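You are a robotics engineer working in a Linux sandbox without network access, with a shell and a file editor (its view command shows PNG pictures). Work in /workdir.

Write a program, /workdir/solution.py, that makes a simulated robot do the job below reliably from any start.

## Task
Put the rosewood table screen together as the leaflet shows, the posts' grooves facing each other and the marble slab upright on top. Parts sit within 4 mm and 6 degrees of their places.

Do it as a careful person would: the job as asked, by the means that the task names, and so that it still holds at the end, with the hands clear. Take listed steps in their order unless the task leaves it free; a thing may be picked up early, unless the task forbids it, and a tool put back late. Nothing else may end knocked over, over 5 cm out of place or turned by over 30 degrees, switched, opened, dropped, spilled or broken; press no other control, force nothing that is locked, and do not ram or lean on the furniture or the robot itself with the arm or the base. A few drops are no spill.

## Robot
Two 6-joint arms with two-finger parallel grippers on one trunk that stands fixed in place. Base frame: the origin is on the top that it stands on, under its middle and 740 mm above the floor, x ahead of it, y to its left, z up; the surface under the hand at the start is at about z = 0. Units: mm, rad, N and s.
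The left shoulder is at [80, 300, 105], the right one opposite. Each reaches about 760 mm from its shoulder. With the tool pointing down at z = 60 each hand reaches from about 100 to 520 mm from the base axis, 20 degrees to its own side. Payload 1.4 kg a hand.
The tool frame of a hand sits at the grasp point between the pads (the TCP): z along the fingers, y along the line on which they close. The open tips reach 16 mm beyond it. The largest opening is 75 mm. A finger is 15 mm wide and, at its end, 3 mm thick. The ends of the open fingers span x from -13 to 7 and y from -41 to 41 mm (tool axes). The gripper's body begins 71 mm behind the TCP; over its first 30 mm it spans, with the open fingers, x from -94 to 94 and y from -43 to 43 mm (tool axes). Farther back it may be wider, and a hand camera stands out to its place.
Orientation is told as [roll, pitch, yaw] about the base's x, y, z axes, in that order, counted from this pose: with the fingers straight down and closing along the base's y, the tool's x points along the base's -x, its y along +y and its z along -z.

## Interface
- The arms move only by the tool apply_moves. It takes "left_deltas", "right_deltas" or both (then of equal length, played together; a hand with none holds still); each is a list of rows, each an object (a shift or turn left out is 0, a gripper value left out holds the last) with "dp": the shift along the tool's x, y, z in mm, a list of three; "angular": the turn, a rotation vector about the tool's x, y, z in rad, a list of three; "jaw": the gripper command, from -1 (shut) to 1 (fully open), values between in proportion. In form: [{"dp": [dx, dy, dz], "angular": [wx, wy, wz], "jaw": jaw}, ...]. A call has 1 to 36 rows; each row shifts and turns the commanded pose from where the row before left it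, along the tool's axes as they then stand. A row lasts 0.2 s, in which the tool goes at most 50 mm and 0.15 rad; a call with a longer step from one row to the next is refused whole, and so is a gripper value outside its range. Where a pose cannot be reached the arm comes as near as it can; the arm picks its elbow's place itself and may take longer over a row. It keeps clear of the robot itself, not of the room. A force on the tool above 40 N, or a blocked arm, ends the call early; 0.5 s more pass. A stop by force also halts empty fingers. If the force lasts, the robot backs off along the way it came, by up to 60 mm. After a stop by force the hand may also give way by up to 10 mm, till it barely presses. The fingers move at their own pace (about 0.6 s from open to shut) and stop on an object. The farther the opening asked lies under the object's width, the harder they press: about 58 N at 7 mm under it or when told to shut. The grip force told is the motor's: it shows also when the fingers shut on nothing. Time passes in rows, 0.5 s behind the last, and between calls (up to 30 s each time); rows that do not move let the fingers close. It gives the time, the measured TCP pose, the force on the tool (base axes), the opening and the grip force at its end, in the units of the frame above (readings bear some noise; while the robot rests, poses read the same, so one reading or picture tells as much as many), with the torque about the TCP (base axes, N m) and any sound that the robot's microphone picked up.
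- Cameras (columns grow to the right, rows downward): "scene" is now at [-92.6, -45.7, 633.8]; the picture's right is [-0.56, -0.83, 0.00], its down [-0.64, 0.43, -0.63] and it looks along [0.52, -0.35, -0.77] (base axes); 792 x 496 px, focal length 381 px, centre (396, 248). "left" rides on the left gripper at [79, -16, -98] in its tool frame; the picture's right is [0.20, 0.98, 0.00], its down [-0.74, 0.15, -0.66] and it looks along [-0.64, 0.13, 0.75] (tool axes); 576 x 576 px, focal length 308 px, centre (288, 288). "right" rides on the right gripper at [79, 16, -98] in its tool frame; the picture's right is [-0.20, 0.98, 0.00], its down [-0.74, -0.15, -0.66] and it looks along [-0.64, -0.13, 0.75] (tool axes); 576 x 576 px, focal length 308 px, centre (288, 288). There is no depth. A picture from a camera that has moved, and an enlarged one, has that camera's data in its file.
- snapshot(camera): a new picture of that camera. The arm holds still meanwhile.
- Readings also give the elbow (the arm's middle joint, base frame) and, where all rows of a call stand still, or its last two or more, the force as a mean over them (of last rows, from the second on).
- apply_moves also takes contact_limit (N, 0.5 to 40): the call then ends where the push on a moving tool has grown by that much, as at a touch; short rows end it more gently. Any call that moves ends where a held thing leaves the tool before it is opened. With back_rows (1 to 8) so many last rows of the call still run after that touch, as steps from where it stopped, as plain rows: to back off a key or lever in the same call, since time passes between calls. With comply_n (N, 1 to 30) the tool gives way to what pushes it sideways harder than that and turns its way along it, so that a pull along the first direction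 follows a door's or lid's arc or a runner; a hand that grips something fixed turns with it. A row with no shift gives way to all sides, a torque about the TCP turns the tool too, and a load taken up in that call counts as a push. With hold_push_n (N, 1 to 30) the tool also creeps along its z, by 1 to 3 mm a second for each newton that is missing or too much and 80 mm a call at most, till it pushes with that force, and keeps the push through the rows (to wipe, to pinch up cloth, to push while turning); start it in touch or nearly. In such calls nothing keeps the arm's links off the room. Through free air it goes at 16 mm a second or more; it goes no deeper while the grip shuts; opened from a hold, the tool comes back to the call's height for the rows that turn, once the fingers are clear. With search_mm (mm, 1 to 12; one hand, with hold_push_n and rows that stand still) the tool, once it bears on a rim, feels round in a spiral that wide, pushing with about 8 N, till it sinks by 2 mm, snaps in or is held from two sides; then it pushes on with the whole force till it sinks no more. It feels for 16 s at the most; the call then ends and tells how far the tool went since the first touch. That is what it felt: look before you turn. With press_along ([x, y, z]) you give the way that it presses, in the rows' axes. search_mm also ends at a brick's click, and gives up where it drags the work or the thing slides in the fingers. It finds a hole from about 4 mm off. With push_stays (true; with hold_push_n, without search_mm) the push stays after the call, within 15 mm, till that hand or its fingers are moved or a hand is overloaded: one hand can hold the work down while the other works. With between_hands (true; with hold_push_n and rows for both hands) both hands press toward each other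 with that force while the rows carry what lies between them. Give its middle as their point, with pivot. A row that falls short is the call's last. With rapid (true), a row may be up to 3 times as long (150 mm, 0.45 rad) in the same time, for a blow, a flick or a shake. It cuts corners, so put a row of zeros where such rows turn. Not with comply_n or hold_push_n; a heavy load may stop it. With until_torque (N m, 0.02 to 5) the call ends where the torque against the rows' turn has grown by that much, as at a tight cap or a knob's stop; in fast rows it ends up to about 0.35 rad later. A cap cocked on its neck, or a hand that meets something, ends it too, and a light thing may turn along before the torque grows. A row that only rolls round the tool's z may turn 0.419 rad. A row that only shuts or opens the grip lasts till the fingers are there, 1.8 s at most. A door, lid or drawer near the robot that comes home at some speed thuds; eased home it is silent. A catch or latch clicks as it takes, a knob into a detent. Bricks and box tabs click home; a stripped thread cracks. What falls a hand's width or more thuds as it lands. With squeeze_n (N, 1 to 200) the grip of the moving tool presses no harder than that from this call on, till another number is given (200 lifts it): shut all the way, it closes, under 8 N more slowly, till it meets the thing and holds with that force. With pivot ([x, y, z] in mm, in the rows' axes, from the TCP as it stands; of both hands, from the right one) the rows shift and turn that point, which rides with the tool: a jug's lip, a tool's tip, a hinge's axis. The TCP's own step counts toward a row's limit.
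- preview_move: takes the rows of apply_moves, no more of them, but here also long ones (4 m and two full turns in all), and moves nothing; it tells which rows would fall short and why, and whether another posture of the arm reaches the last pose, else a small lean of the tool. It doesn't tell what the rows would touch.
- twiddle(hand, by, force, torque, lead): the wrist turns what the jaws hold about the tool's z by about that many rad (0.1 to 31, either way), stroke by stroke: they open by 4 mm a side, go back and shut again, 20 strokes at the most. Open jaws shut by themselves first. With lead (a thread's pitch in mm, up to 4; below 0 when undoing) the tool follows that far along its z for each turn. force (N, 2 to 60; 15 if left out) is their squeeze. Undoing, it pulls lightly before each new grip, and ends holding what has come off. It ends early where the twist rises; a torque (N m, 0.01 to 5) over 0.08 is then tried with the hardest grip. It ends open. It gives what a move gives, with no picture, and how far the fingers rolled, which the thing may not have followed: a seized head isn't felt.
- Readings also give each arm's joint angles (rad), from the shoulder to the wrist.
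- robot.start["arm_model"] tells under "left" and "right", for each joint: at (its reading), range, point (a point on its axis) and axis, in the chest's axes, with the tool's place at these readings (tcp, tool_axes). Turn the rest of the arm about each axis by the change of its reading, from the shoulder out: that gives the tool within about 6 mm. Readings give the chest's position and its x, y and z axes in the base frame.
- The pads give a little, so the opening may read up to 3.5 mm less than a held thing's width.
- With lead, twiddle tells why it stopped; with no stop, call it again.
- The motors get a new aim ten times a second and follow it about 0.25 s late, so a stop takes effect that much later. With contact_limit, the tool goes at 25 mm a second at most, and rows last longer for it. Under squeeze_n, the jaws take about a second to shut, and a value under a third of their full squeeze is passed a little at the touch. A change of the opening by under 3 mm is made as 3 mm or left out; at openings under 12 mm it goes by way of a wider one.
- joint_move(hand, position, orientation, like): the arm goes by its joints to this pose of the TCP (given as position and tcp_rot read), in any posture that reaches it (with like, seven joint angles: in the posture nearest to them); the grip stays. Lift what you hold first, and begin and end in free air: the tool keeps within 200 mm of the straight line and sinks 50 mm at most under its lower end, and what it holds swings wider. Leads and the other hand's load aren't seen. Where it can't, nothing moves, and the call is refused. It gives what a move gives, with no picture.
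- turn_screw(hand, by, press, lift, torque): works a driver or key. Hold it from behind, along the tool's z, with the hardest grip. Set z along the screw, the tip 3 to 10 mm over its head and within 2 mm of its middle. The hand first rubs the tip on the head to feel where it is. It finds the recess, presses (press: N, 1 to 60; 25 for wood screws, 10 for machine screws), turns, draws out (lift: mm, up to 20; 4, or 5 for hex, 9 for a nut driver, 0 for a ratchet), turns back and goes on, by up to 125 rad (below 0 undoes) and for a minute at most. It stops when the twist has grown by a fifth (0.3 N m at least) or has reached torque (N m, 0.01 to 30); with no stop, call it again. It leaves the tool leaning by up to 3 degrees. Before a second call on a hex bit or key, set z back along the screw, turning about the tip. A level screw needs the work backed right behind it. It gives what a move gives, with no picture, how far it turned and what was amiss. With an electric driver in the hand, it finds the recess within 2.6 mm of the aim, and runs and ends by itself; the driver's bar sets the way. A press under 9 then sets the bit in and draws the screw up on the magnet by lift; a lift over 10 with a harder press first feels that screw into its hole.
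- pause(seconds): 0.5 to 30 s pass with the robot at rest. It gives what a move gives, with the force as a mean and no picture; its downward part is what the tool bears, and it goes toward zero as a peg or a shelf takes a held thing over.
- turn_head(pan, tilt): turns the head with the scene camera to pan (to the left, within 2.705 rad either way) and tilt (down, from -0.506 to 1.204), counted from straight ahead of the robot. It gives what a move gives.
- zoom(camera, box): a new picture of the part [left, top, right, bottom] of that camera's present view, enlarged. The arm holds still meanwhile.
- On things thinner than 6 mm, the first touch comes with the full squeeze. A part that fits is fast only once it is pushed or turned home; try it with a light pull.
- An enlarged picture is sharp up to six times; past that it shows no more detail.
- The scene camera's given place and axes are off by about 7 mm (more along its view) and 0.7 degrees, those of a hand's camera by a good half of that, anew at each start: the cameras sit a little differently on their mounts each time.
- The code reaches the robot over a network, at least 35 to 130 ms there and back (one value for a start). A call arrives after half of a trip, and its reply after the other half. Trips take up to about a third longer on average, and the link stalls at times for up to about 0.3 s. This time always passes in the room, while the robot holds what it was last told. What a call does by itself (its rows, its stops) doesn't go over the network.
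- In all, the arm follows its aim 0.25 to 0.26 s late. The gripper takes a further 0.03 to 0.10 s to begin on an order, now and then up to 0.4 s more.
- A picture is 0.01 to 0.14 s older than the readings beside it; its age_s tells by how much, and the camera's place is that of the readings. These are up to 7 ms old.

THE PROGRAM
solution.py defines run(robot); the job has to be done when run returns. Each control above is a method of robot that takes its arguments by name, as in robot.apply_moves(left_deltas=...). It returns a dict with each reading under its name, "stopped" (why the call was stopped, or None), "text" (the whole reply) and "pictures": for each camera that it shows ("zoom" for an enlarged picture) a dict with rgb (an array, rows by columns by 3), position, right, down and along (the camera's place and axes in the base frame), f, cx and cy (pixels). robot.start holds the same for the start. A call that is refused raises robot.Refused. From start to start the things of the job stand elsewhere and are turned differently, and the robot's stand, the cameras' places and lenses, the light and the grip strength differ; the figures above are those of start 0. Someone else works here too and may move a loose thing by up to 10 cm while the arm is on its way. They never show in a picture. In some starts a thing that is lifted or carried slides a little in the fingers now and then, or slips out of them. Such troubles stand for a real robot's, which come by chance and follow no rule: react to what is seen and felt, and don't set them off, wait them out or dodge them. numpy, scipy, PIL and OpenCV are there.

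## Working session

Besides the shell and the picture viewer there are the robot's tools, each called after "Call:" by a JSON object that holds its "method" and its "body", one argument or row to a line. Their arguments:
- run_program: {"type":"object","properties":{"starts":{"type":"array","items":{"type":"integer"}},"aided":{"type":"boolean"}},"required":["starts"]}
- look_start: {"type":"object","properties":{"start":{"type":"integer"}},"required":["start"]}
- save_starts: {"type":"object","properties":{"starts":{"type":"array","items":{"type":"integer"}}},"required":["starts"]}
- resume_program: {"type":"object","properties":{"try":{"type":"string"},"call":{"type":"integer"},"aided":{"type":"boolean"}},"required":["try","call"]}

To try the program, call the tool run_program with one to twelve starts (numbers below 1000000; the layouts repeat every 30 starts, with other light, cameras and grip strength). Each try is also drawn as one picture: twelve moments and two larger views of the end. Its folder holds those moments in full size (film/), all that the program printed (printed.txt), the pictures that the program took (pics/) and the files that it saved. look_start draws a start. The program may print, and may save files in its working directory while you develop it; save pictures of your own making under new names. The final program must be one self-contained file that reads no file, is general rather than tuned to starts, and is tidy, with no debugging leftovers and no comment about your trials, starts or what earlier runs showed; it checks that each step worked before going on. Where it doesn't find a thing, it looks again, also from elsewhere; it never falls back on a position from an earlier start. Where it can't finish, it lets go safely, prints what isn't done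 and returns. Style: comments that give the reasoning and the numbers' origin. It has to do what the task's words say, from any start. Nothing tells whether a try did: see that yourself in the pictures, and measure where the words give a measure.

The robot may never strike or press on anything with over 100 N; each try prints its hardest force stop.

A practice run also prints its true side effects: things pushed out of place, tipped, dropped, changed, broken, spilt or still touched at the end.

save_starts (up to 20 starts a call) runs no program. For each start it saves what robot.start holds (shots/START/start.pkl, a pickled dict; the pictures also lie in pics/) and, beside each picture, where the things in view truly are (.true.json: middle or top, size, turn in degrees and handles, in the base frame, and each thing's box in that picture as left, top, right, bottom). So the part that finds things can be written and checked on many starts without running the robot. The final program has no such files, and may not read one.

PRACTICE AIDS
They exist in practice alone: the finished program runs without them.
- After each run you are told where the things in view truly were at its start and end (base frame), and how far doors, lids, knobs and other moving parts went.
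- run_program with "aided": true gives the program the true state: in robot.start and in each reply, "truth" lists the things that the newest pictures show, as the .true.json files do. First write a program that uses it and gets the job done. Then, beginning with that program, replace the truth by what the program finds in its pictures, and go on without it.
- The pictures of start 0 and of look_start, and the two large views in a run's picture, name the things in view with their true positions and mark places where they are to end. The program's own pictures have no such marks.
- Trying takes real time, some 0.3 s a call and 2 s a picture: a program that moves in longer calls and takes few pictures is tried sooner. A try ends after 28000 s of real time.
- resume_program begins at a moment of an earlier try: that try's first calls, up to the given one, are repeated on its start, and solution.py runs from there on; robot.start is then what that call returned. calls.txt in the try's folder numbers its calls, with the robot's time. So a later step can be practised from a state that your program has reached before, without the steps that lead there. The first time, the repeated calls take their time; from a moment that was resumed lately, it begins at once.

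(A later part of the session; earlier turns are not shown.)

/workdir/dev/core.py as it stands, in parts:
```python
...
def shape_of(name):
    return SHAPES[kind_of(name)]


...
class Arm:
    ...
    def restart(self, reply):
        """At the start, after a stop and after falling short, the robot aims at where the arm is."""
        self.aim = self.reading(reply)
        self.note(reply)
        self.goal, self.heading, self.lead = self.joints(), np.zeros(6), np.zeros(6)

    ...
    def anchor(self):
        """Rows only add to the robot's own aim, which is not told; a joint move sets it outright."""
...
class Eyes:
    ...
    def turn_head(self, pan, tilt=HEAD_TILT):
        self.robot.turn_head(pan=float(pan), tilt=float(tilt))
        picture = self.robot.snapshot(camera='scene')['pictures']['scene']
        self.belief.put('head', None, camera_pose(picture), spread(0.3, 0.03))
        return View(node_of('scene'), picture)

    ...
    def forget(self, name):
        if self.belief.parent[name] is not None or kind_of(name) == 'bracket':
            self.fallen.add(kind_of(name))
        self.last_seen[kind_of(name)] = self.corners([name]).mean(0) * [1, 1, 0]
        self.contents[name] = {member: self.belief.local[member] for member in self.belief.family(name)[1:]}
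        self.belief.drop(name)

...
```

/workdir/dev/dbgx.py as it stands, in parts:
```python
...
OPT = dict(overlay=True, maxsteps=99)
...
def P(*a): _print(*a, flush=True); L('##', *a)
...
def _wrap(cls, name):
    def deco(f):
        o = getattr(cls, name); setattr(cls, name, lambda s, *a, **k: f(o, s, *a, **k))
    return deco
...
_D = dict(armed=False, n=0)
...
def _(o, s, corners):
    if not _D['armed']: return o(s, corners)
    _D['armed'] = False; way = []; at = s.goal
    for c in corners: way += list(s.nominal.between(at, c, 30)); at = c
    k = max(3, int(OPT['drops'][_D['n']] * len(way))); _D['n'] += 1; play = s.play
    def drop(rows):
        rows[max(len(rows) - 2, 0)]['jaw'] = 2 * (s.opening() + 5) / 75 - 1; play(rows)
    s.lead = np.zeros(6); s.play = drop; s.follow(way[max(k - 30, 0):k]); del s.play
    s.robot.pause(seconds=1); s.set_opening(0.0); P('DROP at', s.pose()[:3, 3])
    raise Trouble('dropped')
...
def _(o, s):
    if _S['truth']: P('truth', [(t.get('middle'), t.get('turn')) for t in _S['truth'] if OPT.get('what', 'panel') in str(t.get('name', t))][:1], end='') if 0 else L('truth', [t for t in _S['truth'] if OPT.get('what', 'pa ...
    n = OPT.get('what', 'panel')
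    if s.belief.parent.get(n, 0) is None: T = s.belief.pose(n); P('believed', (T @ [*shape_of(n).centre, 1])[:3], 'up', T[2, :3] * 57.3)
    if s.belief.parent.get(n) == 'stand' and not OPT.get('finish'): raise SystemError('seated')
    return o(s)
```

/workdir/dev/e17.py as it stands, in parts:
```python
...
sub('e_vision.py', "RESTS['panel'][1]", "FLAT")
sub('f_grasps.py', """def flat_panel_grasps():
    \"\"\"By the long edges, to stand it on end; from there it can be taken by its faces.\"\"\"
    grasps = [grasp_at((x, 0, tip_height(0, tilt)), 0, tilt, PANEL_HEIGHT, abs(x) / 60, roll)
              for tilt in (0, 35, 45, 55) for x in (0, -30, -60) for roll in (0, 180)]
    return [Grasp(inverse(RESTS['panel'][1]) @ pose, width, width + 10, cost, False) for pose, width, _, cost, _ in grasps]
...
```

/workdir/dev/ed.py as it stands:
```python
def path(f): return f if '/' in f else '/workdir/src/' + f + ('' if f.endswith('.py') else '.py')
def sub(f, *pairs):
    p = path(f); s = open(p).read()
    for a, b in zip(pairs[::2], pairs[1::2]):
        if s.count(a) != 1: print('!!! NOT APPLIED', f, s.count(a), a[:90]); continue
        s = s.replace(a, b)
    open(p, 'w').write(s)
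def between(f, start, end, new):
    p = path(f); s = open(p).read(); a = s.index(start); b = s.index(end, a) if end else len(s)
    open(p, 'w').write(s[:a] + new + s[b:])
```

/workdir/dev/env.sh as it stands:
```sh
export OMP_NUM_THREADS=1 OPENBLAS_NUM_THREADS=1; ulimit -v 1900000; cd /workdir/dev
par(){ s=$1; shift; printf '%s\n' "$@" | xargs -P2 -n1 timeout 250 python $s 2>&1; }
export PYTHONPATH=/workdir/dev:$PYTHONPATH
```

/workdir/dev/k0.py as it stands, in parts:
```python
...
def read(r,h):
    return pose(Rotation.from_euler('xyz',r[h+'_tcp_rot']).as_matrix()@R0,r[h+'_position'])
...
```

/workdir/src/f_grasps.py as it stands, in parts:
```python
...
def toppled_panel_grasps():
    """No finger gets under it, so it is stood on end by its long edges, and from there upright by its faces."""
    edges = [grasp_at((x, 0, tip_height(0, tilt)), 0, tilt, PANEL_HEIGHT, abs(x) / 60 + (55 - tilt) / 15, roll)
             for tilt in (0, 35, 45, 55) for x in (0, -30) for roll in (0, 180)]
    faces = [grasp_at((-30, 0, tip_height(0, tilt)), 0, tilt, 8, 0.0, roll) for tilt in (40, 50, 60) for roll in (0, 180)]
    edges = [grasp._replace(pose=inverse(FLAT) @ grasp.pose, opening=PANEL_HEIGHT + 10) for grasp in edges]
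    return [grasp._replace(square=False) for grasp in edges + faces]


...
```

```bash
cd /workdir/dev; . ./env.sh; ls ../runs/049_start152/*.pkl | tr '\n' ' '; sed -n 785,840p ../runs/049_start152/log.txt | cut -c1-170; grep -n "truly\|panel" ../runs/049_start152/printed.txt | head; cat build.py
```

```text
../runs/049_start152/obs.pkl ../runs/049_start152/ov.pkl ../runs/049_start152/state_101.pkl ../runs/049_start152/state_137.pkl ../runs/049_start152/state_172.pkl ../runs/049_start152/state_213.pkl ../runs/049_start152/state_240.pkl ../runs/049_start152/state_273.pkl ../runs/049_start152/state_304.pkl ../runs/049_start152/state_31.pkl ../runs/049_start152/state_336.pkl ../runs/049_start152/state_371.pkl ../runs/049_start152/state_400.pkl ../runs/049_start152/state_432.pkl ../runs/049_start152/state_465.pkl ../runs/049_start152/state_49.pkl ../runs/049_start152/state_640.pkl ../runs/049_start152/state_77.pkl [475]    settled [-0.4  0.6  1.2] rot [-0.  -0.2  0.2] F [0.4 0.2 1. ]
[476]    line to [178.1  34.9  43.7] miss [0.3 1.1 0.7] F [-0.1 -0.4  1.8] w 20.2
[477]    jaw 0.0 -> 7.0
[478]    line to [172.3  34.5  71. ] miss [0.9 1.  0.6] F [ 0.7 -0.3 -3.5] w 7.0
[479]    line to [158.2  51.3 104.4] miss [-0.2  0.5  1.9] F [-0.1 -2.3 -2. ] w 7.0
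[480]   fit 175 c480 r panel True 0.62/0.64/0.64 sh0.73 f 504 [ 0.9 -0.1  0.5 -0.1 -0.4  0.1]
[481]   fit 176 c481 s post1 True 0.80/0.79/0.80/0.79 sh0.15 f 1208 [ 0.1 -0.  -0.   0.1  0.4 -0. ]
[481]   fit 177 c481 s post2 True-MOVED 0.17/0.50/0.31/0.50 sh0.22 f 1208 [ 0.3  1.  -0.  -0.5  0.3 -0.3]
[481]   fit 178 c481 s stand True 0.45/0.46 sh0.24 f 1208 [ 0.6 -0.8  0.1 -0.  -0.  -0.5]
[482] ## STOP apply_moves stopped in row 5 (right hand): the held thing left the tool; the commanded pose is now the measured one
[482] ## c482 Trouble: the right arm was stopped in row 5 (right hand): the held thing left the tool; the commanded pose is now the measured one.
[483]    jaw 12.0 -> 12.0
[485]    swing right [-0.79, -0.35, 1.4, 1.4, 0.0, 0.0] err mrad [ 9.9  2.6  4.1 -3.  -9.1 -2.4]
[485] ## take stock
[486]   fit 179 c486 s holder True 0.60/0.58 sh0.65 f 996 [ 0.6 -0.8 -0.1 -0.  -0.   0.6]
[487]   fit 180 c487 s stand True 0.46/0.46 sh0.77 f 1217 [ 0.3 -0.2  0.1  0.  -0.   0. ]
[488]   fit 181 c488 s rail True 0.80/0.81 sh1.00 f 1710 [ 0.7  0.4 -0.  -0.  -0.   0. ]
[493]     credit panel support 0.20 match 1.00 size 188 -> 0
[493]   fit 182 c493 s panel id 0.20 sh1.00 f 1679 [ -1.9   1.4  -1.  -21.2  -4.    4.5]
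[494]   fit 183 c494 s panel id 0.22 sh0.35 f 1720 [  5.8   3.1 -35.8  -2.    0.1  -1. ]
[497]    swing right [1.39, -0.59, 2.14, 1.3, -0.07, -0.59] err mrad [ 0.6  2.2 -0.   8.2  7.6 -3.7]
[498]   fit 184 c498 r holder True 0.63/0.61 sh0.38 f 308 [-2.4  0.6 -0.5 -0.   0.2 -0. ]
[498]   fit 185 c498 r stand True 0.49/0.49 sh0.63 f 308 [-0.8  0.8  0.7  0.   0.  -0.2]
[499]   fit 186 c499 r panel id 0.35 sh0.42 f 1184 [ -1.4  -1.  -12.2  -8.8   3.3  -1.7]
[500]     credit panel support 0.06 match 1.00 size 58 -> 0
[500]   fit 187 c500 r panel id 0.06 sh0.38 f 1090 [-0.  -0.4 19.8  0.2  0.   0.1]
[502]    swing right [-0.79, -0.35, 1.4, 1.4, 0.0, 0.0] err mrad [-1.8 -4.3  0.1  0.5  3.7  1.7]
[504]    swing left [-1.06, -0.6, 2.03, 1.29, -0.13, -0.07] err mrad [ 0.5  6.1 -8.4  5.   3.3 10.1]
[505]   fit 188 c505 l holder True 0.69/0.70 sh0.69 f 308 [ 2.9  0.7 -0.3  0.1 -0.2  0.1]
[505]   fit 189 c505 l stand True 0.58/0.58 sh0.13 f 308 [ 1.3  0.2 -0.7 -0.1 -0.1 -0.1]
[505]   fit 190 c505 l rail True 0.82/0.82 sh0.52 f 308 [-2.2  0.6  0.6 -0.1 -0.  -0.1]
[506]     credit panel support 0.24 match 0.14 size 189 -> 0
[506]   fit 191 c506 l panel id 0.24 sh0.65 f 987 [-1.5 -2.1  8.8 12.3 -2.9  1.3]
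[507]   fit 192 c507 l panel id 0.44 sh0.21 f 1531 [  0.   -0.1 -35.5   0.1  -0.    0. ]
[509]    swing left [0.29, -0.35, 1.4, 1.4, 0.0, 0.0] err mrad [-1.7 -1.3 -3.6  3.6 -9.9 -9.1]
[512]    swing right [0.82, -0.69, 2.44, 0.88, 0.75, -1.24] err mrad [-5.9  6.6 -0.9  5.5  6.5 13.9]
[513]   fit 193 c513 r holder True 0.60/0.63 sh0.42 f 308 [-0.4 -0.1 -1.4 -0.1  0.1 -0.4]
[513]   fit 194 c513 r stand None 0.10/0.09 sh0.03 f 308 [-0.1  0.6  0.1  0.   0.   0.2]
[514]   fit 195 c514 r panel id 0.36 sh0.29 f 1070 [ -2.9   0.  -14.5  -1.9   4.4  -1.1]
[519]    swing right [-1.02, 0.07, 2.18, 1.24, 1.04, -1.11] err mrad [ 2.3 -3.9 -2.9  1.9 -5.  -1.2]
[520]   fit 196 c520 r holder True 0.84/0.81 sh0.11 f 308 [-0.5  0.7  1.3  0.1  0.1  0. ]
[520]   fit 197 c520 r stand True 0.59/0.59 sh0.64 f 308 [0.8 0.1 0.1 0.  0.1 0.2]
[520]   fit 198 c520 r rail True 0.88/0.88 sh0.46 f 308 [-0.2 -0.  -0.   0.   0.  -0.2]
[522]   fit 199 c522 r panel id 0.42 sh0.83 f 879 [  0.    0.2 -33.2   0.   -0.   -0.1]
[524]    swing right [-0.69, -0.22, 2.08, 1.29, -0.22, -1.67] err mrad [ 2.5 -0.5 -2.2 -4.8 -1.6 -0.7]
[525]   fit 200 c525 r rail True-MOVED 0.55/0.61 sh0.16 f 308 [ 1.3 -6.4  0.  -0.  -0.  -4.7]
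[529]    swing right [-0.54, -0.14, 2.5, 0.57, 1.1, -1.74] err mrad [-2.1 -4.1  4.6 -1.9  7.7  1.2]
[530]   fit 201 c530 r holder True 0.78/0.78 sh0.32 f 308 [-2.1 -0.2 -0.   0.   0.1  0.3]
[530]   fit 202 c530 r stand True 0.52/0.52 sh0.62 f 308 [ 0.1 -0.1 -0.1  0.   0.   0.1]
[532]   fit 203 c532 r panel id 0.24 sh0.83 f 653 [ -0.    0.2 -30.4  -0.2   0.    0. ]
[534]    swing right [-0.79, -0.35, 1.4, 1.4, 0.0, 0.0] err mrad [ 8.7  8.2 -3.6 -2.9 -4.9 -4.9]
[536]    swing left [-0.44, -0.65, 2.2, 1.06, -0.51, 0.39] err mrad [-1.9  4.9 -8.4 -4.3  6.3  3.7]
[537]   fit 204 c537 l holder True 0.67/0.68 sh0.61 f 308 [-0.1 -1.  -0.3 -0.   0.  -0.1]
[537]   fit 205 c537 l stand True 0.53/0.53 sh0.39 f 308 [ 0.4 -0.3  0.2 -0.   0.1 -0.1]
[537]   fit 206 c537 l rail True 0.84/0.84 sh0.71 f 308 [-1.3  6.  -0.3  0.  -0.1  4.8]
[538]     credit panel support 0.25 match 0.17 size 184 -> 0
2:c539 Trouble: not found: panel.
3:c592 Trouble: not found: panel.
import glob,sys,base64,zlib
src=''.join(open(f).read() for f in sorted(glob.glob('/workdir/src/[a-z]_*.py'))).rstrip()+'\n'
open('/workdir/dev/core.py','w').write(src)
if len(sys.argv)>1:
    extra=''
    for f in sys.argv[1:]:
        if f.endswith('.py'): extra+='\n'+open('/workdir/dev/'+f).read()
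        elif f.endswith('.pkl'): extra+='\nSTATE=%r\n'%base64.b64encode(zlib.compress(open(f,'rb').read())).decode()
        elif '=' in f: extra+='\nOPT.update(%s)\n'%f
    open('/workdir/solution.py','w').write(src+extra)
```

```bash
cd /workdir; cat src/h_arm.py
```

```text
# ---------------------------------------------------------------------------------------------
# Moving an arm
# ---------------------------------------------------------------------------------------------

MOST_ROWS = 36
CREEP = 3.0            # mm a row; at this even pace the joints' friction stays the same
RUN_UP = 12.0          # mm of such motion after which the friction has settled
# N mm per rad, from pressing on the table.  The wrist is little more than a hinge.
STIFFNESS = np.array([80e3, 80e3, 80e3, 8e3, 8e3, 8e3])
# rad by which friction holds each joint short of its aim, and more for each N m that it bears;
# from moving the joints to and fro.
FRICTION = np.array([4, 3, 4, 5, 5, 5]) / 1000
FRICTION_PER_TORQUE = np.array([0, 1.2, 0.3, 0, 0, 0]) / 1000


class Arm:
    """Goals are true poses of the tool.  The aim sent to the motors differs from the goal by the
    believed error of the readings, and by a lead that makes up for friction and sag."""

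    def __init__(self, robot, belief, side):
        self.robot, self.belief, self.side, self.nominal = robot, belief, side, NOMINAL[side]
        self.mirror = np.array([-1, 1, 1, 1, -1, -1]) if side == 'left' else np.ones(6)
        self.squeezing = False
        self.restart(robot.start)
        # At the start the fingertips are within some millimetres of where they are read.
        belief.observe(None, side, self.aim, np.diag([1, 1, 1, 0, 0, 0]) / 4.0 ** 2)

    def reading(self, reply):
        rotation = Rotation.from_euler('xyz', reply[f'{self.side}_tcp_rot']).as_matrix()
        return make_pose(rotation, reply[f'{self.side}_position']) @ FINGERS_DOWN

    def restart(self, reply):
        """At the start, after a stop and after falling short, the robot aims at where the arm is."""
        self.aim = self.reading(reply)
        self.note(reply)
        self.goal, self.heading, self.lead = self.joints(), np.zeros(6), np.zeros(6)

    def note(self, reply):
        """Take in a reply.  Joint and tool readings bear separate noise, so both are used."""
        told = np.array(reply[f'{self.side}_joint angles'])
        told = self.mirror * np.r_[told[[0, 1, 3, 4]], np.pi / 2 - told[5], -told[6]]
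        solved = self.nominal.joints(self.reading(reply))
        self.note_joints(told if np.isnan(solved).any() else (told + solved) / 2,
                         reply[f'{self.side}_gripper_width'])

    def note_joints(self, joints, opening):
        self.belief.read_arm(self.side, joints, self.nominal.joints(self.aim), opening)

    def pose(self):
        return self.belief.pose(self.side)

    def joints(self):
        return self.belief.joints[self.side]

    def opening(self):
        return self.belief.opening[self.side]

    def check(self, reply):
        if reply['stopped']:
            self.restart(reply)
            raise Trouble(f"the {self.side} arm was {reply['stopped']}")
        if 'short by' in reply['text']:
            self.restart(reply)
        self.note(reply)

    def play(self, rows):
        self.check(self.robot.apply_moves(**{f'{self.side}_deltas': rows}))

    def anchor(self):
        """Rows only add to the robot's own aim, which is not told; a joint move sets it outright."""
        q = self.goal * self.mirror
        with contextlib.suppress(self.robot.Refused):
            self.check(self.robot.joint_move(
                hand=self.side, position=self.aim[:3, 3].tolist(),
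                orientation=Rotation.from_matrix((self.aim @ FINGERS_DOWN)[:3, :3]).as_euler('xyz').tolist(),
                like=[q[0], q[1], 0.0, q[2], q[3], np.pi / 2 - q[4], -q[5]]))

    def set_opening(self, opening):
        self.squeezing = opening == 0
        self.play([{'jaw': 2 * opening / WIDEST - 1}])

    def bracing(self, q, newtons, point):
        """The lead with which this point of the tool pushes straight up, without moving."""
        links = self.nominal.links(q)
        point = links[-1][:3] @ [*point, 1]
        return newtons / STIFFNESS * [np.cross(link[:3, axis], point - link[:3, 3])[2]
                                      for link, axis in zip(links, JOINT_AXES)]

    def follow(self, way, push=0.0, point=(0, 0, 0)):
        """Lead the joints through these readings, one to a row, and push a point of the tool down."""
        aims = [self.aim]
        for q in way:
            # Friction changes sides as soon as a joint turns back.
            self.heading, self.goal = np.clip(self.heading + (q - self.goal) / 0.002, -1, 1), q
            friction = FRICTION + FRICTION_PER_TORQUE * np.abs(self.belief.torques(self.side, q))
            q = (q + self.lead + friction * self.heading
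                 + self.bracing(q, *self.belief.load[self.side]) - self.bracing(q, push, point))
            aim = self.nominal.tool(np.clip(q, JOINT_LOW + 0.005, JOINT_HIGH - 0.005))
            aims.extend(straight(aims[-1], aim, 45.0, 0.145))
        motions = [untwist(inverse(a) @ b).tolist() for a, b in zip(aims, aims[1:])]
        for first in range(0, len(motions), MOST_ROWS):
            self.aim = aims[:first + MOST_ROWS + 1][-1]
            self.play([{'dp': motion[:3], 'angular': motion[3:]} for motion in motions[first:first + MOST_ROWS]])

    def joints_for(self, goal):
        """What the joints will read when the tool is truly at the goal."""
        q = self.joints()
        for _ in range(2):
            q = self.belief.linkage(self.side, q).joints(goal)
            if slack(q) < -0.02:
                raise Trouble(f'a pose is out of reach of the {self.side} arm')
        return q

    def line(self, goals, step=CREEP, push=0.0, point=(0, 0, 0)):
        """Go straight to one goal or through several, at this many mm a row, pushing a point down."""
        corners = [self.goal, *map(self.joints_for, np.reshape(goals, (-1, 4, 4)))]
        way = []
        for a, b in zip(corners, corners[1:]):
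            poses = straight(self.nominal.tool(a), self.nominal.tool(b), step, step / 100)
            way += [*self.nominal.joints(poses[:-1]), b]
        self.follow([q for q in way if np.isfinite(q).all()], push, point)

    def swing(self, corners):
        """Go through these joint readings, all joints evenly; only for free air."""
        self.lead = np.zeros(6)
        for corner in corners:
            self.follow(self.nominal.between(self.goal, corner, 30))
        self.anchor()

    def rear(self):
        """Raise the hand by some 40 mm with the shoulder alone, which is always within reach."""
        self.follow(self.nominal.between(self.goal, self.goal - [0, 0.12, 0, 0, 0, 0], 8))

    def travel(self, space, q, skin, margins):
        """Go round the obstacles to these joint angles, keeping the widest margin that allows it."""
        for margin in margins:
            corners = space.route(self.joints(), q, skin, margin)
            if corners:
                self.swing(corners)
                return True
        return False

    def miss(self, goal, point=(0, 0, 0)):
        """From where this point of the tool is, to where it should be."""
        return (goal - self.pose())[:3] @ [*point, 1]

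    def learn(self, goal, share=1.0):
        """Add a share of what the joints fall short of the goal to the lead."""
        self.lead = np.clip(self.lead + share * (self.joints_for(goal) - self.joints()), -0.06, 0.06)

    def settle(self, goal, back, tolerance, point=(0, 0, 0)):
        """Come to the goal from the direction `back`, until the point is true across that direction.

        Friction is known only roughly.  Arriving just as the arm will go on makes what is left of
        it repeat, so that the lead can take it out.  Every move also scatters by up to 1 mm, so
        later rounds count for less.
        """
        far = np.inf
        for share in (1.0, 0.7, 0.5, 0.5):
            self.line([shift(*RUN_UP * unit(back)) @ goal, goal])
            miss = self.miss(goal, point)
            before, far = far, np.linalg.norm(miss)
            if far > max(8.0, 0.7 * before):
                self.lead = np.zeros(6)
                raise Trouble(f'the {self.side} arm is held back')
            close = np.linalg.norm(np.cross(miss, unit(back))) < tolerance and far < 2 * tolerance
            self.learn(goal, 0.5 if close else share)
            if close:
                return
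```

```bash
cd /workdir/dev; . ./env.sh; cat > e19.py <<'E'
from ed import *
sub('f_grasps.py', "for x in (0, -30) for roll in (0, 180)]", "for x in (0, -30, -60) for roll in (0, 180)]")
E
python e19.py
cat >> xdrop.py <<'E'
@_wrap(Job, 'withdraw')
def _(o, s):
    if OPT.pop('parked', 0):
        for a in s.arms.values(): a.restart(s.robot.pause(seconds=0.5)); a.squeezing = False; a.anchor()
        s.working = None; s.eyes.turn_head(0.0); s.eyes.forget(OPT.get('what', 'panel'))
    return o(s)
E
cat dbg.py xdrop.py > dbgx.py; python build.py dbgx.py maxtroubles=5 "drops=[]" parked=1 stock=1 maxsteps=7 ../runs/049_start152/state_465.pkl
```

```text
(no output)
```

Call:
{"method": "resume_program", "body": {
  "try": "049_start152",
  "call": 485,
  "aided": true
}}

```text
start 152: the program ran to its end; ended at 951 s after 133 calls; force stops 0; side effects: none; picture: runs/052_start152/film.png
truly, at the start (base frame, mm): screen stand middle [247.0, -188.0, 14.0], turned -143.0 degrees; grooved post middle [194.0, -400.0, 9.0], turned 89.0 degrees; grooved post middle [252.0, -411.0, 9.0], turned 99.0 degrees; carved bracket middle [140.0, 107.0, 46.0], turned 174.0 degrees; carved bracket middle [136.0, 67.0, 46.0], turned 174.0 degrees; carved bracket middle [132.0, 28.0, 46.0], turned 174.0 degrees; carved bracket middle [128.0, -12.0, 46.0], turned 174.0 degrees; carved panel middle [182.0, 43.0, 25.0], turned -96.0 degrees; cross rail middle [347.0, -389.0, 8.0], turned -125.0 degrees; marble slab middle [228.0, 38.0, 89.0], turned -96.0 degrees; large cap block middle [363.0, 360.0, 18.0], turned -82.0 degrees; small block middle [328.0, 275.0, 11.0], turned 10.0 degrees; small block middle [338.0, 210.0, 11.0], turned -76.0 degrees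; leaflet middle [511.0, -197.0, 133.0], turned -89.0 degrees; small block middle [256.0, 307.0, 11.0], turned -87.0 degrees; small block middle [256.0, 239.0, 11.0], turned -99.0 degrees
truly, at the end (base frame, mm): screen stand middle [295.0, -164.0, 14.0], turned 180.0 degrees; grooved post middle [373.0, -164.0, 82.0], turned 179.0 degrees; grooved post middle [217.0, -164.0, 82.0], turned 0.0 degrees; carved bracket middle [373.0, -193.0, 53.0], turned -90.0 degrees; carved bracket middle [373.0, -135.0, 53.0], turned 92.0 degrees; carved bracket middle [217.0, -193.0, 53.0], turned -90.0 degrees; carved bracket middle [217.0, -135.0, 53.0], turned 90.0 degrees; carved panel middle [296.0, -164.0, 47.0], turned -180.0 degrees; cross rail middle [347.0, -389.0, 8.0], turned -125.0 degrees; marble slab middle [229.0, 38.0, 89.0], turned -95.0 degrees; small block middle [256.0, 375.0, 11.0], turned -6.0 degrees; large cap block middle [363.0, 360.0, 18.0], turned -82.0 degrees; column plinth middle [278.0, 500.0, 69.0], turned -90.0 degrees; small block middle [256.0, 307.0, 11.0], turned -87.0 degrees; small block middle [188.0, 375.0, 11.0], turned -83.0 degrees; small block middle [328.0, 275.0, 11.0], turned 10.0 degrees
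believed [129.6  42.3  24.8] up [ 0.  57.3  0.3]
believed [ 282.9 -337.3   71.5] up [-57.3   0.1  -0.4]
believed [ 279.7 -339.    19.2] up [ 0.  -0.  57.3]
EXC SystemError('seated')
plr> plr> plr
end calls 598 pics 42 real 164s sim 951s
```

View /workdir/runs/052_start152/film.png

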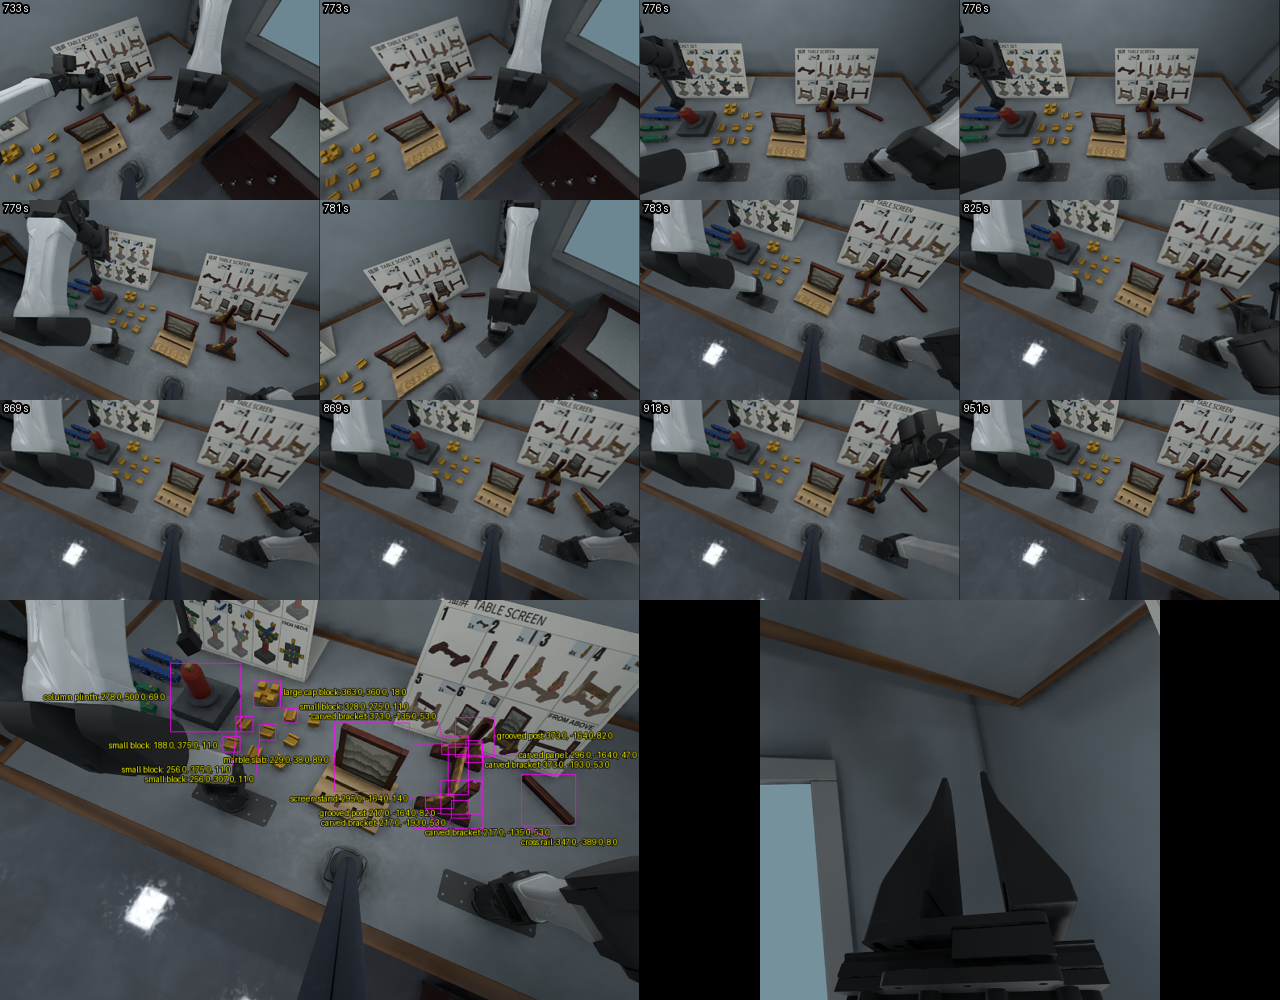

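```bash
cd /workdir/dev; ./lg 52_start152 465 600 "  at |credit" | cut -c1-150 | head -130
```

```text
[471] ## take stock
[472] fit 0 c472 s holder True 0.59/0.59 sh0.70 f 1209 [0.6 -2.1 -0.1 -0.1 -0. 0.3]
[473] fit 1 c473 s stand True 0.53/0.53 sh0.76 f 1242 [1.1 -0.6 0.2 0.1 -0. -0.5]
[474] fit 2 c474 s rail True 0.87/0.87 sh1.00 f 1710 [0.3 -0.4 -0. -0. -0. 0. ]
[479] fit 3 c479 s panel id 0.53 sh0.79 f 1686 [-2.2 -0.4 -5.8 -10.8 -0. 0.2]
[480] fit 4 c480 s panel id 0.29 sh0.47 f 1703 [0.8 0.2 -14.8 -0.1 -0. 0. ]
[484] fit 5 c484 s panel id 0.66/0.31 sh0.61 f 1703 [0.3 1.1 -0.1 -0.9 -0. 0.1]
[484] truth [{'name': 'carved panel', 'centre': [132.0, 39.0, 25.0], 'size': [147.0, 8.0, 38.0], 'yaw': -95.0, 'tilt': 90, 'foot_top_z': [21.0, 29.0]}
[484] ## believed [129.6 42.3 24.8] up [0. 57.3 0.3]
[484] ## c484 34s plan(1s) panel:r -> ([290.0, -357.0], 120) tilt 35 drop 0
[485] jaw 48.4 -> 48.0
[489] fit 6 c489 r panel True 0.49/0.48/0.53 sh0.89 f 488 [-0. -0.5 1.3 -0.3 -0. -0.1]
[490] line to [128.9 26.3 60.6] miss [0.3 1. 0.2] F [-0.5 0. 1.7] w 48.0
[491] fit 7 c491 r panel True 0.52/0.50/0.24 sh0.80 f 527 [-0.5 0.1 -0.1 0. -0.1 -0. ]
[492] line to [128.9 26.1 50.6] miss [0.1 -0. 0.9] F [0.9 -0.5 2.3] w 48.0
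[492] settled [0.1 -0. 0.9] rot [-0.2 -0.2 0. ] F [0.9 -0.5 2.3]
[493] line to [128.9 26.1 38.6] miss [0. 1.4 0.5] F [0.6 0. 1.2] w 48.0
[494] jaw 0.0 -> 36.6
[495] line to [129.2 24.7 63.9] miss [-0. -0.8 1. ] F [0.1 0. -2.4] w 36.6
[496] line to [129.2 24.7 71.9] miss [-0.1 -0.5 0.8] F [-0.3 0.3 -1.7] w 36.6
[497] fit 8 c497 r panel True 0.79/0.80/0.80 sh1.00 f 533 [0.3 0.5 -0.1 0.1 0.5 -0.1]
[502] fit 9 c502 r panel True 0.95/0.97/0.97 sh1.00 f 546 [0.3 0.1 -0. -0. 0.1 0. ]
[503] line to [268.9 -346.5 120. ] miss [-1. -0. -2.5] F [1.2 -0.3 -0.2] w 36.6
[504] fit 10 c504 r panel True 0.96/0.97/0.97 sh1.00 f 548 [0.1 0. -0. -0. 0. 0. ]
[505] line to [268.9 -346.5 99.3] miss [0.2 -0.1 -0.9] F [-0.4 1.1 0.4] w 36.6
[505] settled [-0.1 -1.2 -0.9] rot [-0.2 -0.6 -0.8] F [-0.4 1.1 0.4]
[506] fit 11 c506 s panel True 0.61/0.62/0.62 sh0.72 f 1720 [-0.4 -1.8 0. -0.2 0.3 0.1]
[507] fit 12 c507 r panel True 0.96/0.97/0.97 sh1.00 f 557 [0.1 0. 0. 0. -0. -0. ]
[508] line to [269. -346.3 99.2] miss [-0.6 0.8 -1.6] F [0.4 -0.2 0.3] w 36.6
[508] settled [-1.1 0.7 -1.7] rot [-0. -0.3 0.3] F [0.4 -0.2 0.3]
[509] line to [269. -346.3 88.7] miss [-1.5 -1.1 -1.1] F [-1.1 -1.6 1.5] w 36.6
[510] line to [270.5 -345.1 89.8] miss [-0.2 -0.7 -0.1] F [0.3 -1.4 1.5] w 36.6
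[511] jaw 48.4 -> 48.6
[512] line to [260.9 -350.7 106.5] miss [0.5 -2.2 2.9] F [1.1 0.8 -1.4] w 48.6
[513] line to [247.4 -358.4 129.8] miss [1.2 -1.1 2.7] F [-0.3 1.4 -2.1] w 48.6
[514] fit 13 c514 r panel True-MOVED 0.69/0.69/0.86 sh1.00 f 680 [2. -4.8 1.2 -0.9 0.1 -0.4]
[514] truth [{'name': 'carved panel', 'centre': [280.0, -342.0, 73.0], 'size': [147.0, 8.0, 38.0], 'yaw': -150.0, 'tilt': 90, 'foot_top_z': [0.0, 147.
[514] ## believed [282.9 -337.3 71.5] up [-57.3 0.1 -0.4]
[514] ## c514 66s plan(1s) panel:r -> ([280.0, -340.0], 45) tilt 50 drop 0
[515] jaw 20 -> 19.6
[521] fit 14 c521 r panel True 0.89/0.90/0.92 sh1.00 f 1184 [0.4 0.4 -0.6 0. -0.5 -0.1]
[522] line to [283.1 -338.1 138.9] miss [1. 0.2 -0.7] F [0.2 0. 1.4] w 19.6
[523] fit 15 c523 r panel True 0.90/0.90/0.93 sh1.00 f 854 [0.7 -0.6 1.4 -0.1 -0.6 -0.2]
[524] line to [282.9 -337.5 128.6] miss [-0.4 -0.6 0.5] F [0.5 0.5 0.4] w 19.6
[524] settled [-0.4 -0.6 0.5] rot [0.2 -0.3 0.2] F [0.5 0.5 0.4]
[525] line to [282.9 -337.5 116.6] miss [-0.2 -0.9 -1.2] F [0. 0.4 0.3] w 19.6
[526] jaw 0.0 -> 7.0
[527] line to [283. -336.9 143.9] miss [0.9 1.2 -0.3] F [-0.6 -0.6 -0.7] w 7.0
[528] line to [283. -336.9 151.9] miss [1.3 1.8 -1. ] F [-0.5 0.1 -2.3] w 7.0
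[529] fit 16 c529 r panel True 0.91/0.92/0.92 sh0.88 f 713 [0.2 0.3 0.8 0.2 0. 0.5]
[534] fit 17 c534 r panel True 0.83/0.83/0.83 sh0.88 f 719 [0. -0. 0.1 0.1 -0. -0. ]
[535] line to [247. -372.7 47.4] miss [0.4 -0. 1.2] F [-0.5 0.5 0.8] w 7.0
[536] fit 18 c536 r panel True 0.83/0.83/0.83 sh0.88 f 722 [0. -0. 0. 0. -0. -0.]
[537] line to [247. -372.7 26.5] miss [0.7 1.7 -1.4] F [0.3 0.3 0.7] w 7.0
[537] settled [0.9 1.5 -1.3] rot [0.3 -0.1 -0.1] F [0.3 0.3 0.7]
[538] fit 19 c538 s panel True 0.51/0.55/0.57 sh0.61 f 1710 [-2.2 0.1 -1.4 0.3 0.5 -0.5]
[539] fit 20 c539 r panel True 0.82/0.83/0.85 sh0.88 f 776 [0.1 -0. 0.1 0. 0. -0. ]
[540] line to [247.5 -372.1 26.8] miss [-1.3 -1.1 0.8] F [-0.7 -0.6 -0.1] w 7.0
[540] settled [-1.2 -1.1 0.9] rot [-0. -0.1 0.6] F [-0.7 -0.6 -0.1]
[541] line to [247.5 -372.1 16.3] miss [-0.7 -0.7 -2.4] F [-0.6 0.1 4.6] w 7.0
[542] line to [248.2 -371.5 18.7] miss [0.7 -1.1 -0.2] F [-0.9 0.8 -0.4] w 7.0
[543] jaw 20 -> 20.1
[544] line to [248.2 -371.5 38.7] miss [1.5 -1.4 0.8] F [0. 1.5 -1. ] w 20.1
[545] line to [248.2 -371.5 74.7] miss [1.1 -2.2 1.4] F [0.5 0. -0.6] w 20.1
[546] fit 21 c546 r panel True 0.67/0.67/0.73 sh1.00 f 673 [0.7 1.1 -0.2 0. -0.1 -0.3]
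[546] truth [{'name': 'carved panel', 'centre': [278.0, -343.0, 20.0], 'size': [147.0, 8.0, 38.0], 'yaw': -136.0, 'tilt': 179, 'foot_top_z': [0.0, 40.
[546] ## believed [279.7 -339. 19.2] up [0. -0. 57.3]
[546] ## c546 98s plan(0s) panel:r -> panel tilt 30 drop 24
[547] jaw 20 -> 20.1
[551] fit 22 c551 r panel True 0.55/0.55/0.55 sh0.93 f 617 [-0. -0.3 -0.2 -0. 0.1 0.3]
[552] line to [271.7 -347.2 57.8] miss [0.2 0.7 0.7] F [-0.2 0.8 1. ] w 20.1
[553] fit 23 c553 r panel True 0.53/0.56/0.55 sh1.00 f 553 [-0.9 -0.8 -0.2 -0. 0.1 -0.2]
[554] line to [271.8 -347.9 47.8] miss [-0.2 -0.1 -0.3] F [-0.2 -0.3 0.7] w 20.1
[554] settled [-0.2 -0.1 -0.3] rot [0.2 0.1 0.3] F [-0.2 -0.3 0.7]
[555] line to [271.8 -347.9 35.8] miss [-0.5 0.6 -0.8] F [0.5 0.1 0.6] w 20.1
[556] jaw 0.0 -> 7.0
[557] line to [272.5 -348.1 61.9] miss [-0.2 0.6 0.7] F [0.9 0.7 -0.9] w 7.0
[558] line to [272.5 -348.1 69.9] miss [-0. 0.4 0.5] F [0.9 -0.8 -1. ] w 7.0
[559] fit 24 c559 r panel True 0.65/0.71/0.72 sh0.76 f 502 [1.5 -0.1 0.9 -0.2 -0.3 0.2]
[560] fit 25 c560 s post1 True 0.64/0.64/0.65/0.64 sh0.83 f 1092 [-0.1 -0.3 -0. 0. 0.2 -0. ]
[560] fit 26 c560 s post2 True 0.79/0.79/0.79/0.79 sh0.77 f 1092 [0. 0.1 -0.1 -0.2 -0.2 -0.2]
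[560] fit 27 c560 s stand True 0.55/0.56 sh0.75 f 1092 [0.3 -0.4 0.1 -0.1 -0. -0. ]
[564] fit 28 c564 r post1 True 0.57/0.57/0.57/0.57 sh0.55 f 423 [-0.1 -0.7 0.1 -0. 0. 0.1]
[564] fit 29 c564 r post2 True 0.74/0.76/0.75/0.75 sh0.24 f 423 [0.3 0.2 -0.2 -0. 0. -0.1]
[564] fit 30 c564 r panel True 0.68/0.72/0.73 sh0.76 f 423 [0.2 -0. 0.1 -0.1 -0.2 -0. ]
[564] fit 31 c564 r stand True 0.54/0.54 sh0.37 f 423 [0.1 -0.1 0.3 -0. 0. 0.2]
[565] line to [283. -160.5 201.9] miss [1.6 -0.9 -0.4] F [0.9 0.8 1.8] w 7.0
[566] fit 32 c566 r post1 True 0.55/0.58/0.56/0.58 sh0.48 f 430 [0.1 0.2 -0.1 0. -0. 0. ]
[566] fit 33 c566 r post2 True 0.77/0.84/0.82/0.84 sh0.31 f 430 [-0.1 0.1 -0.2 -0. 0. -0.1]
[566] fit 34 c566 r panel True 0.66/0.71/0.71 sh0.76 f 430 [0.1 -0. 0.1 -0.1 -0.1 -0. ]
[566] fit 35 c566 r stand True 0.53/0.54 sh0.34 f 430 [0.2 -0.1 0. -0. 0. 0.1]
[566] tops [-73.8 -0.1] [74.4 -0.6]
[567] line to [282.1 -160.1 199.6] miss [1.1 -2. -0.8] F [1.6 0.5 0.2] w 7.0
[568] line to [282.1 -160.1 199.6] miss [-0.3 0.7 0.2] F [-0.3 0. 0.2] w 7.0
[568] settled [-0.4 0.6 0.3] rot [-0.2 0.1 -0.1] F [-0.3 0. 0.2]
[569] fit 36 c569 s panel True 0.64/0.70/0.72 sh0.22 f 990 [-0.1 0.3 -0.2 0.1 0. 0.1]
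[569] fit 37 c569 s stand True 0.53/0.53 sh0.62 f 990 [-0.2 0.1 -0. -0. -0. -0.2]
[570] fit 38 c570 r post1 True 0.59/0.60/0.59/0.60 sh0.52 f 399 [0. 0.3 -0.1 0. -0. -0. ]
[570] fit 39 c570 r post2 True 0.81/0.88/0.83/0.88 sh0.27 f 399 [0.3 0. -0.1 0. 0. -0. ]
[570] fit 40 c570 r panel True 0.68/0.74/0.74 sh0.76 f 399 [0.1 0. 0.1 -0.1 -0.1 -0. ]
[570] fit 41 c570 r stand True 0.56/0.56 sh0.33 f 399 [0.1 -0.1 0.1 -0. 0. 0.1]
[570] tops [-73.8 -0.1] [74.3 -0.6]
[571] line to [282.2 -160.1 199.6] miss [-1.6 1.4 0.2] F [1. 1.6 1.3] w 7.0
[572] line to [282.2 -160.1 199.6] miss [0.2 0.6 0.2] F [0.6 0.5 0.7] w 7.0
[572] settled [0.1 0.6 0.3] rot [-0.1 0.1 -0. ] F [0.6 0.5 0.7]
[572] tops [-73.8 -0.1] [74.3 -0.6]
[573] line to [282.2 -160.1 186.6] miss [0.2 0.7 -0.6] F [2. 0.5 0.4] w 7.0
[574] line to [279.6 -160.2 177.6] miss [1.3 -1. 0. ] F [1.2 0.9 0.2] w 7.0
[575] line to [282.8 -160.1 169.5] miss [1.4 -0.6 0.8] F [0. -1.2 -0.2] w 7.0
[576] line to [282.9 -160.5 155.7] miss [0.5 0.3 -0.6] F [1.5 2.3 1.8] w 7.0
[577] line to [282.9 -160.5 141.4] miss [0.2 -0.5 0.6] F [0.9 0.7 1. ] w 7.0
[578] line to [282.9 -160.5 127.2] miss [0.5 -0.6 0.2] F [-0.2 0.7 1.2] w 7.0
[579] line to [282.9 -160.5 112.9] miss [0.3 -0.9 -1.1] F [1. 0.5 0.8] w 7.0
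[580] line to [282.9 -160.5 98.7] miss [0.1 -1. -0.5] F [0.5 -0.8 0.5] w 7.0
[581] line to [282.9 -160.5 84.4] miss [0.4 -1. 0.1] F [0.5 -0.7 1.9] w 7.0
[582] line to [282.5 -159.5 84.4] miss [-0. 0.8 2.7] F [-1.9 -1.5 -1.4] w 7.0
[583] jaw 20 -> 19.9
[584] line to [282.5 -159.5 104.4] miss [0.7 0.9 1. ] F [0.8 -0.1 -1.9] w 19.9
[585] line to [282.5 -159.5 124.4] miss [0.6 -0. 0.1] F [0.8 -1.7 -1.2] w 19.9
[586] fit 42 c586 r stand True 0.51/0.51 sh0.24 f 346 [0.2 -0.7 0.2 0. 0. 0.2]
[588] ## take stock
[589] fit 43 c589 s holder True 0.63/0.63 sh0.66 f 1075 [-0. 0.4 0. -0. -0. 0. ]
[590] fit 44 c590 s stand True 0.48/0.48 sh0.70 f 1101 [0. 0.1 0. 0. -0. -0.2]
[591] fit 45 c591 s rail True 0.71/0.73 sh1.00 f 1710 [0.2 0.6 -0.1 0. -0. -0. ]
[594] fit 46 c594 l holder True 0.81/0.80 sh0.07 f 308 [0. -0.4 0.6 -0.1 0. 0. ]
[594] fit 47 c594 l stand True 0.54/0.54 sh0.64 f 308 [-0.3 0.2 0.3 0.1 0.1 0.1]
[594] fit 48 c594 l rail True 0.91/0.91 sh1.00 f 308 [-0.3 0. -0.1 0. -0.1 0.2]
[595] fit 49 c595 l post1 True 0.64/0.64/0.64/0.64 sh0.51 f 577 [-0. 0. -0. 0.1 -0. 0.1]
[595] fit 50 c595 l post2 True 0.78/0.81/0.73/0.81 sh0.66 f 577 [-0. 0. 0.1 0.3 -0.1 -0.5]
[595] fit 51 c595 l panel True 0.62/0.70/0.69 sh0.76 f 577 [0.5 -0.4 -0.1 -0.9 0. 0. ]
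```

```bash
cd /workdir/dev; . ./env.sh; cp -r ../src src_bak15; python - <<'E'
s=open('xdrop.py').read()
s=s.replace("k = max(3, int(OPT['drops'][_D['n']] * len(way)))","k = max(3, int((OPT['drops'][_D['n']] or np.random.uniform(0.1, 0.7)) * len(way)))")
s=s.replace("P('believed', (T @ [*shape_of(n).centre, 1])[:3], 'up', T[2, :3] * 57.3)","P('believed', (T @ [*shape_of(n).centre, 1])[:3].round(), 'up', (T[2, :3] * 57.3).round(), 'true', [(t['centre'], t.get('foot_top_z')) for t in _S['truth'] or [] if n in t['name']])")
open('xdrop.py','w').write(s)
E
cat dbg.py xdrop.py > dbgx.py; python build.py dbgx.py maxtroubles=6 "drops=[0]"
```

```text
(no output)
```

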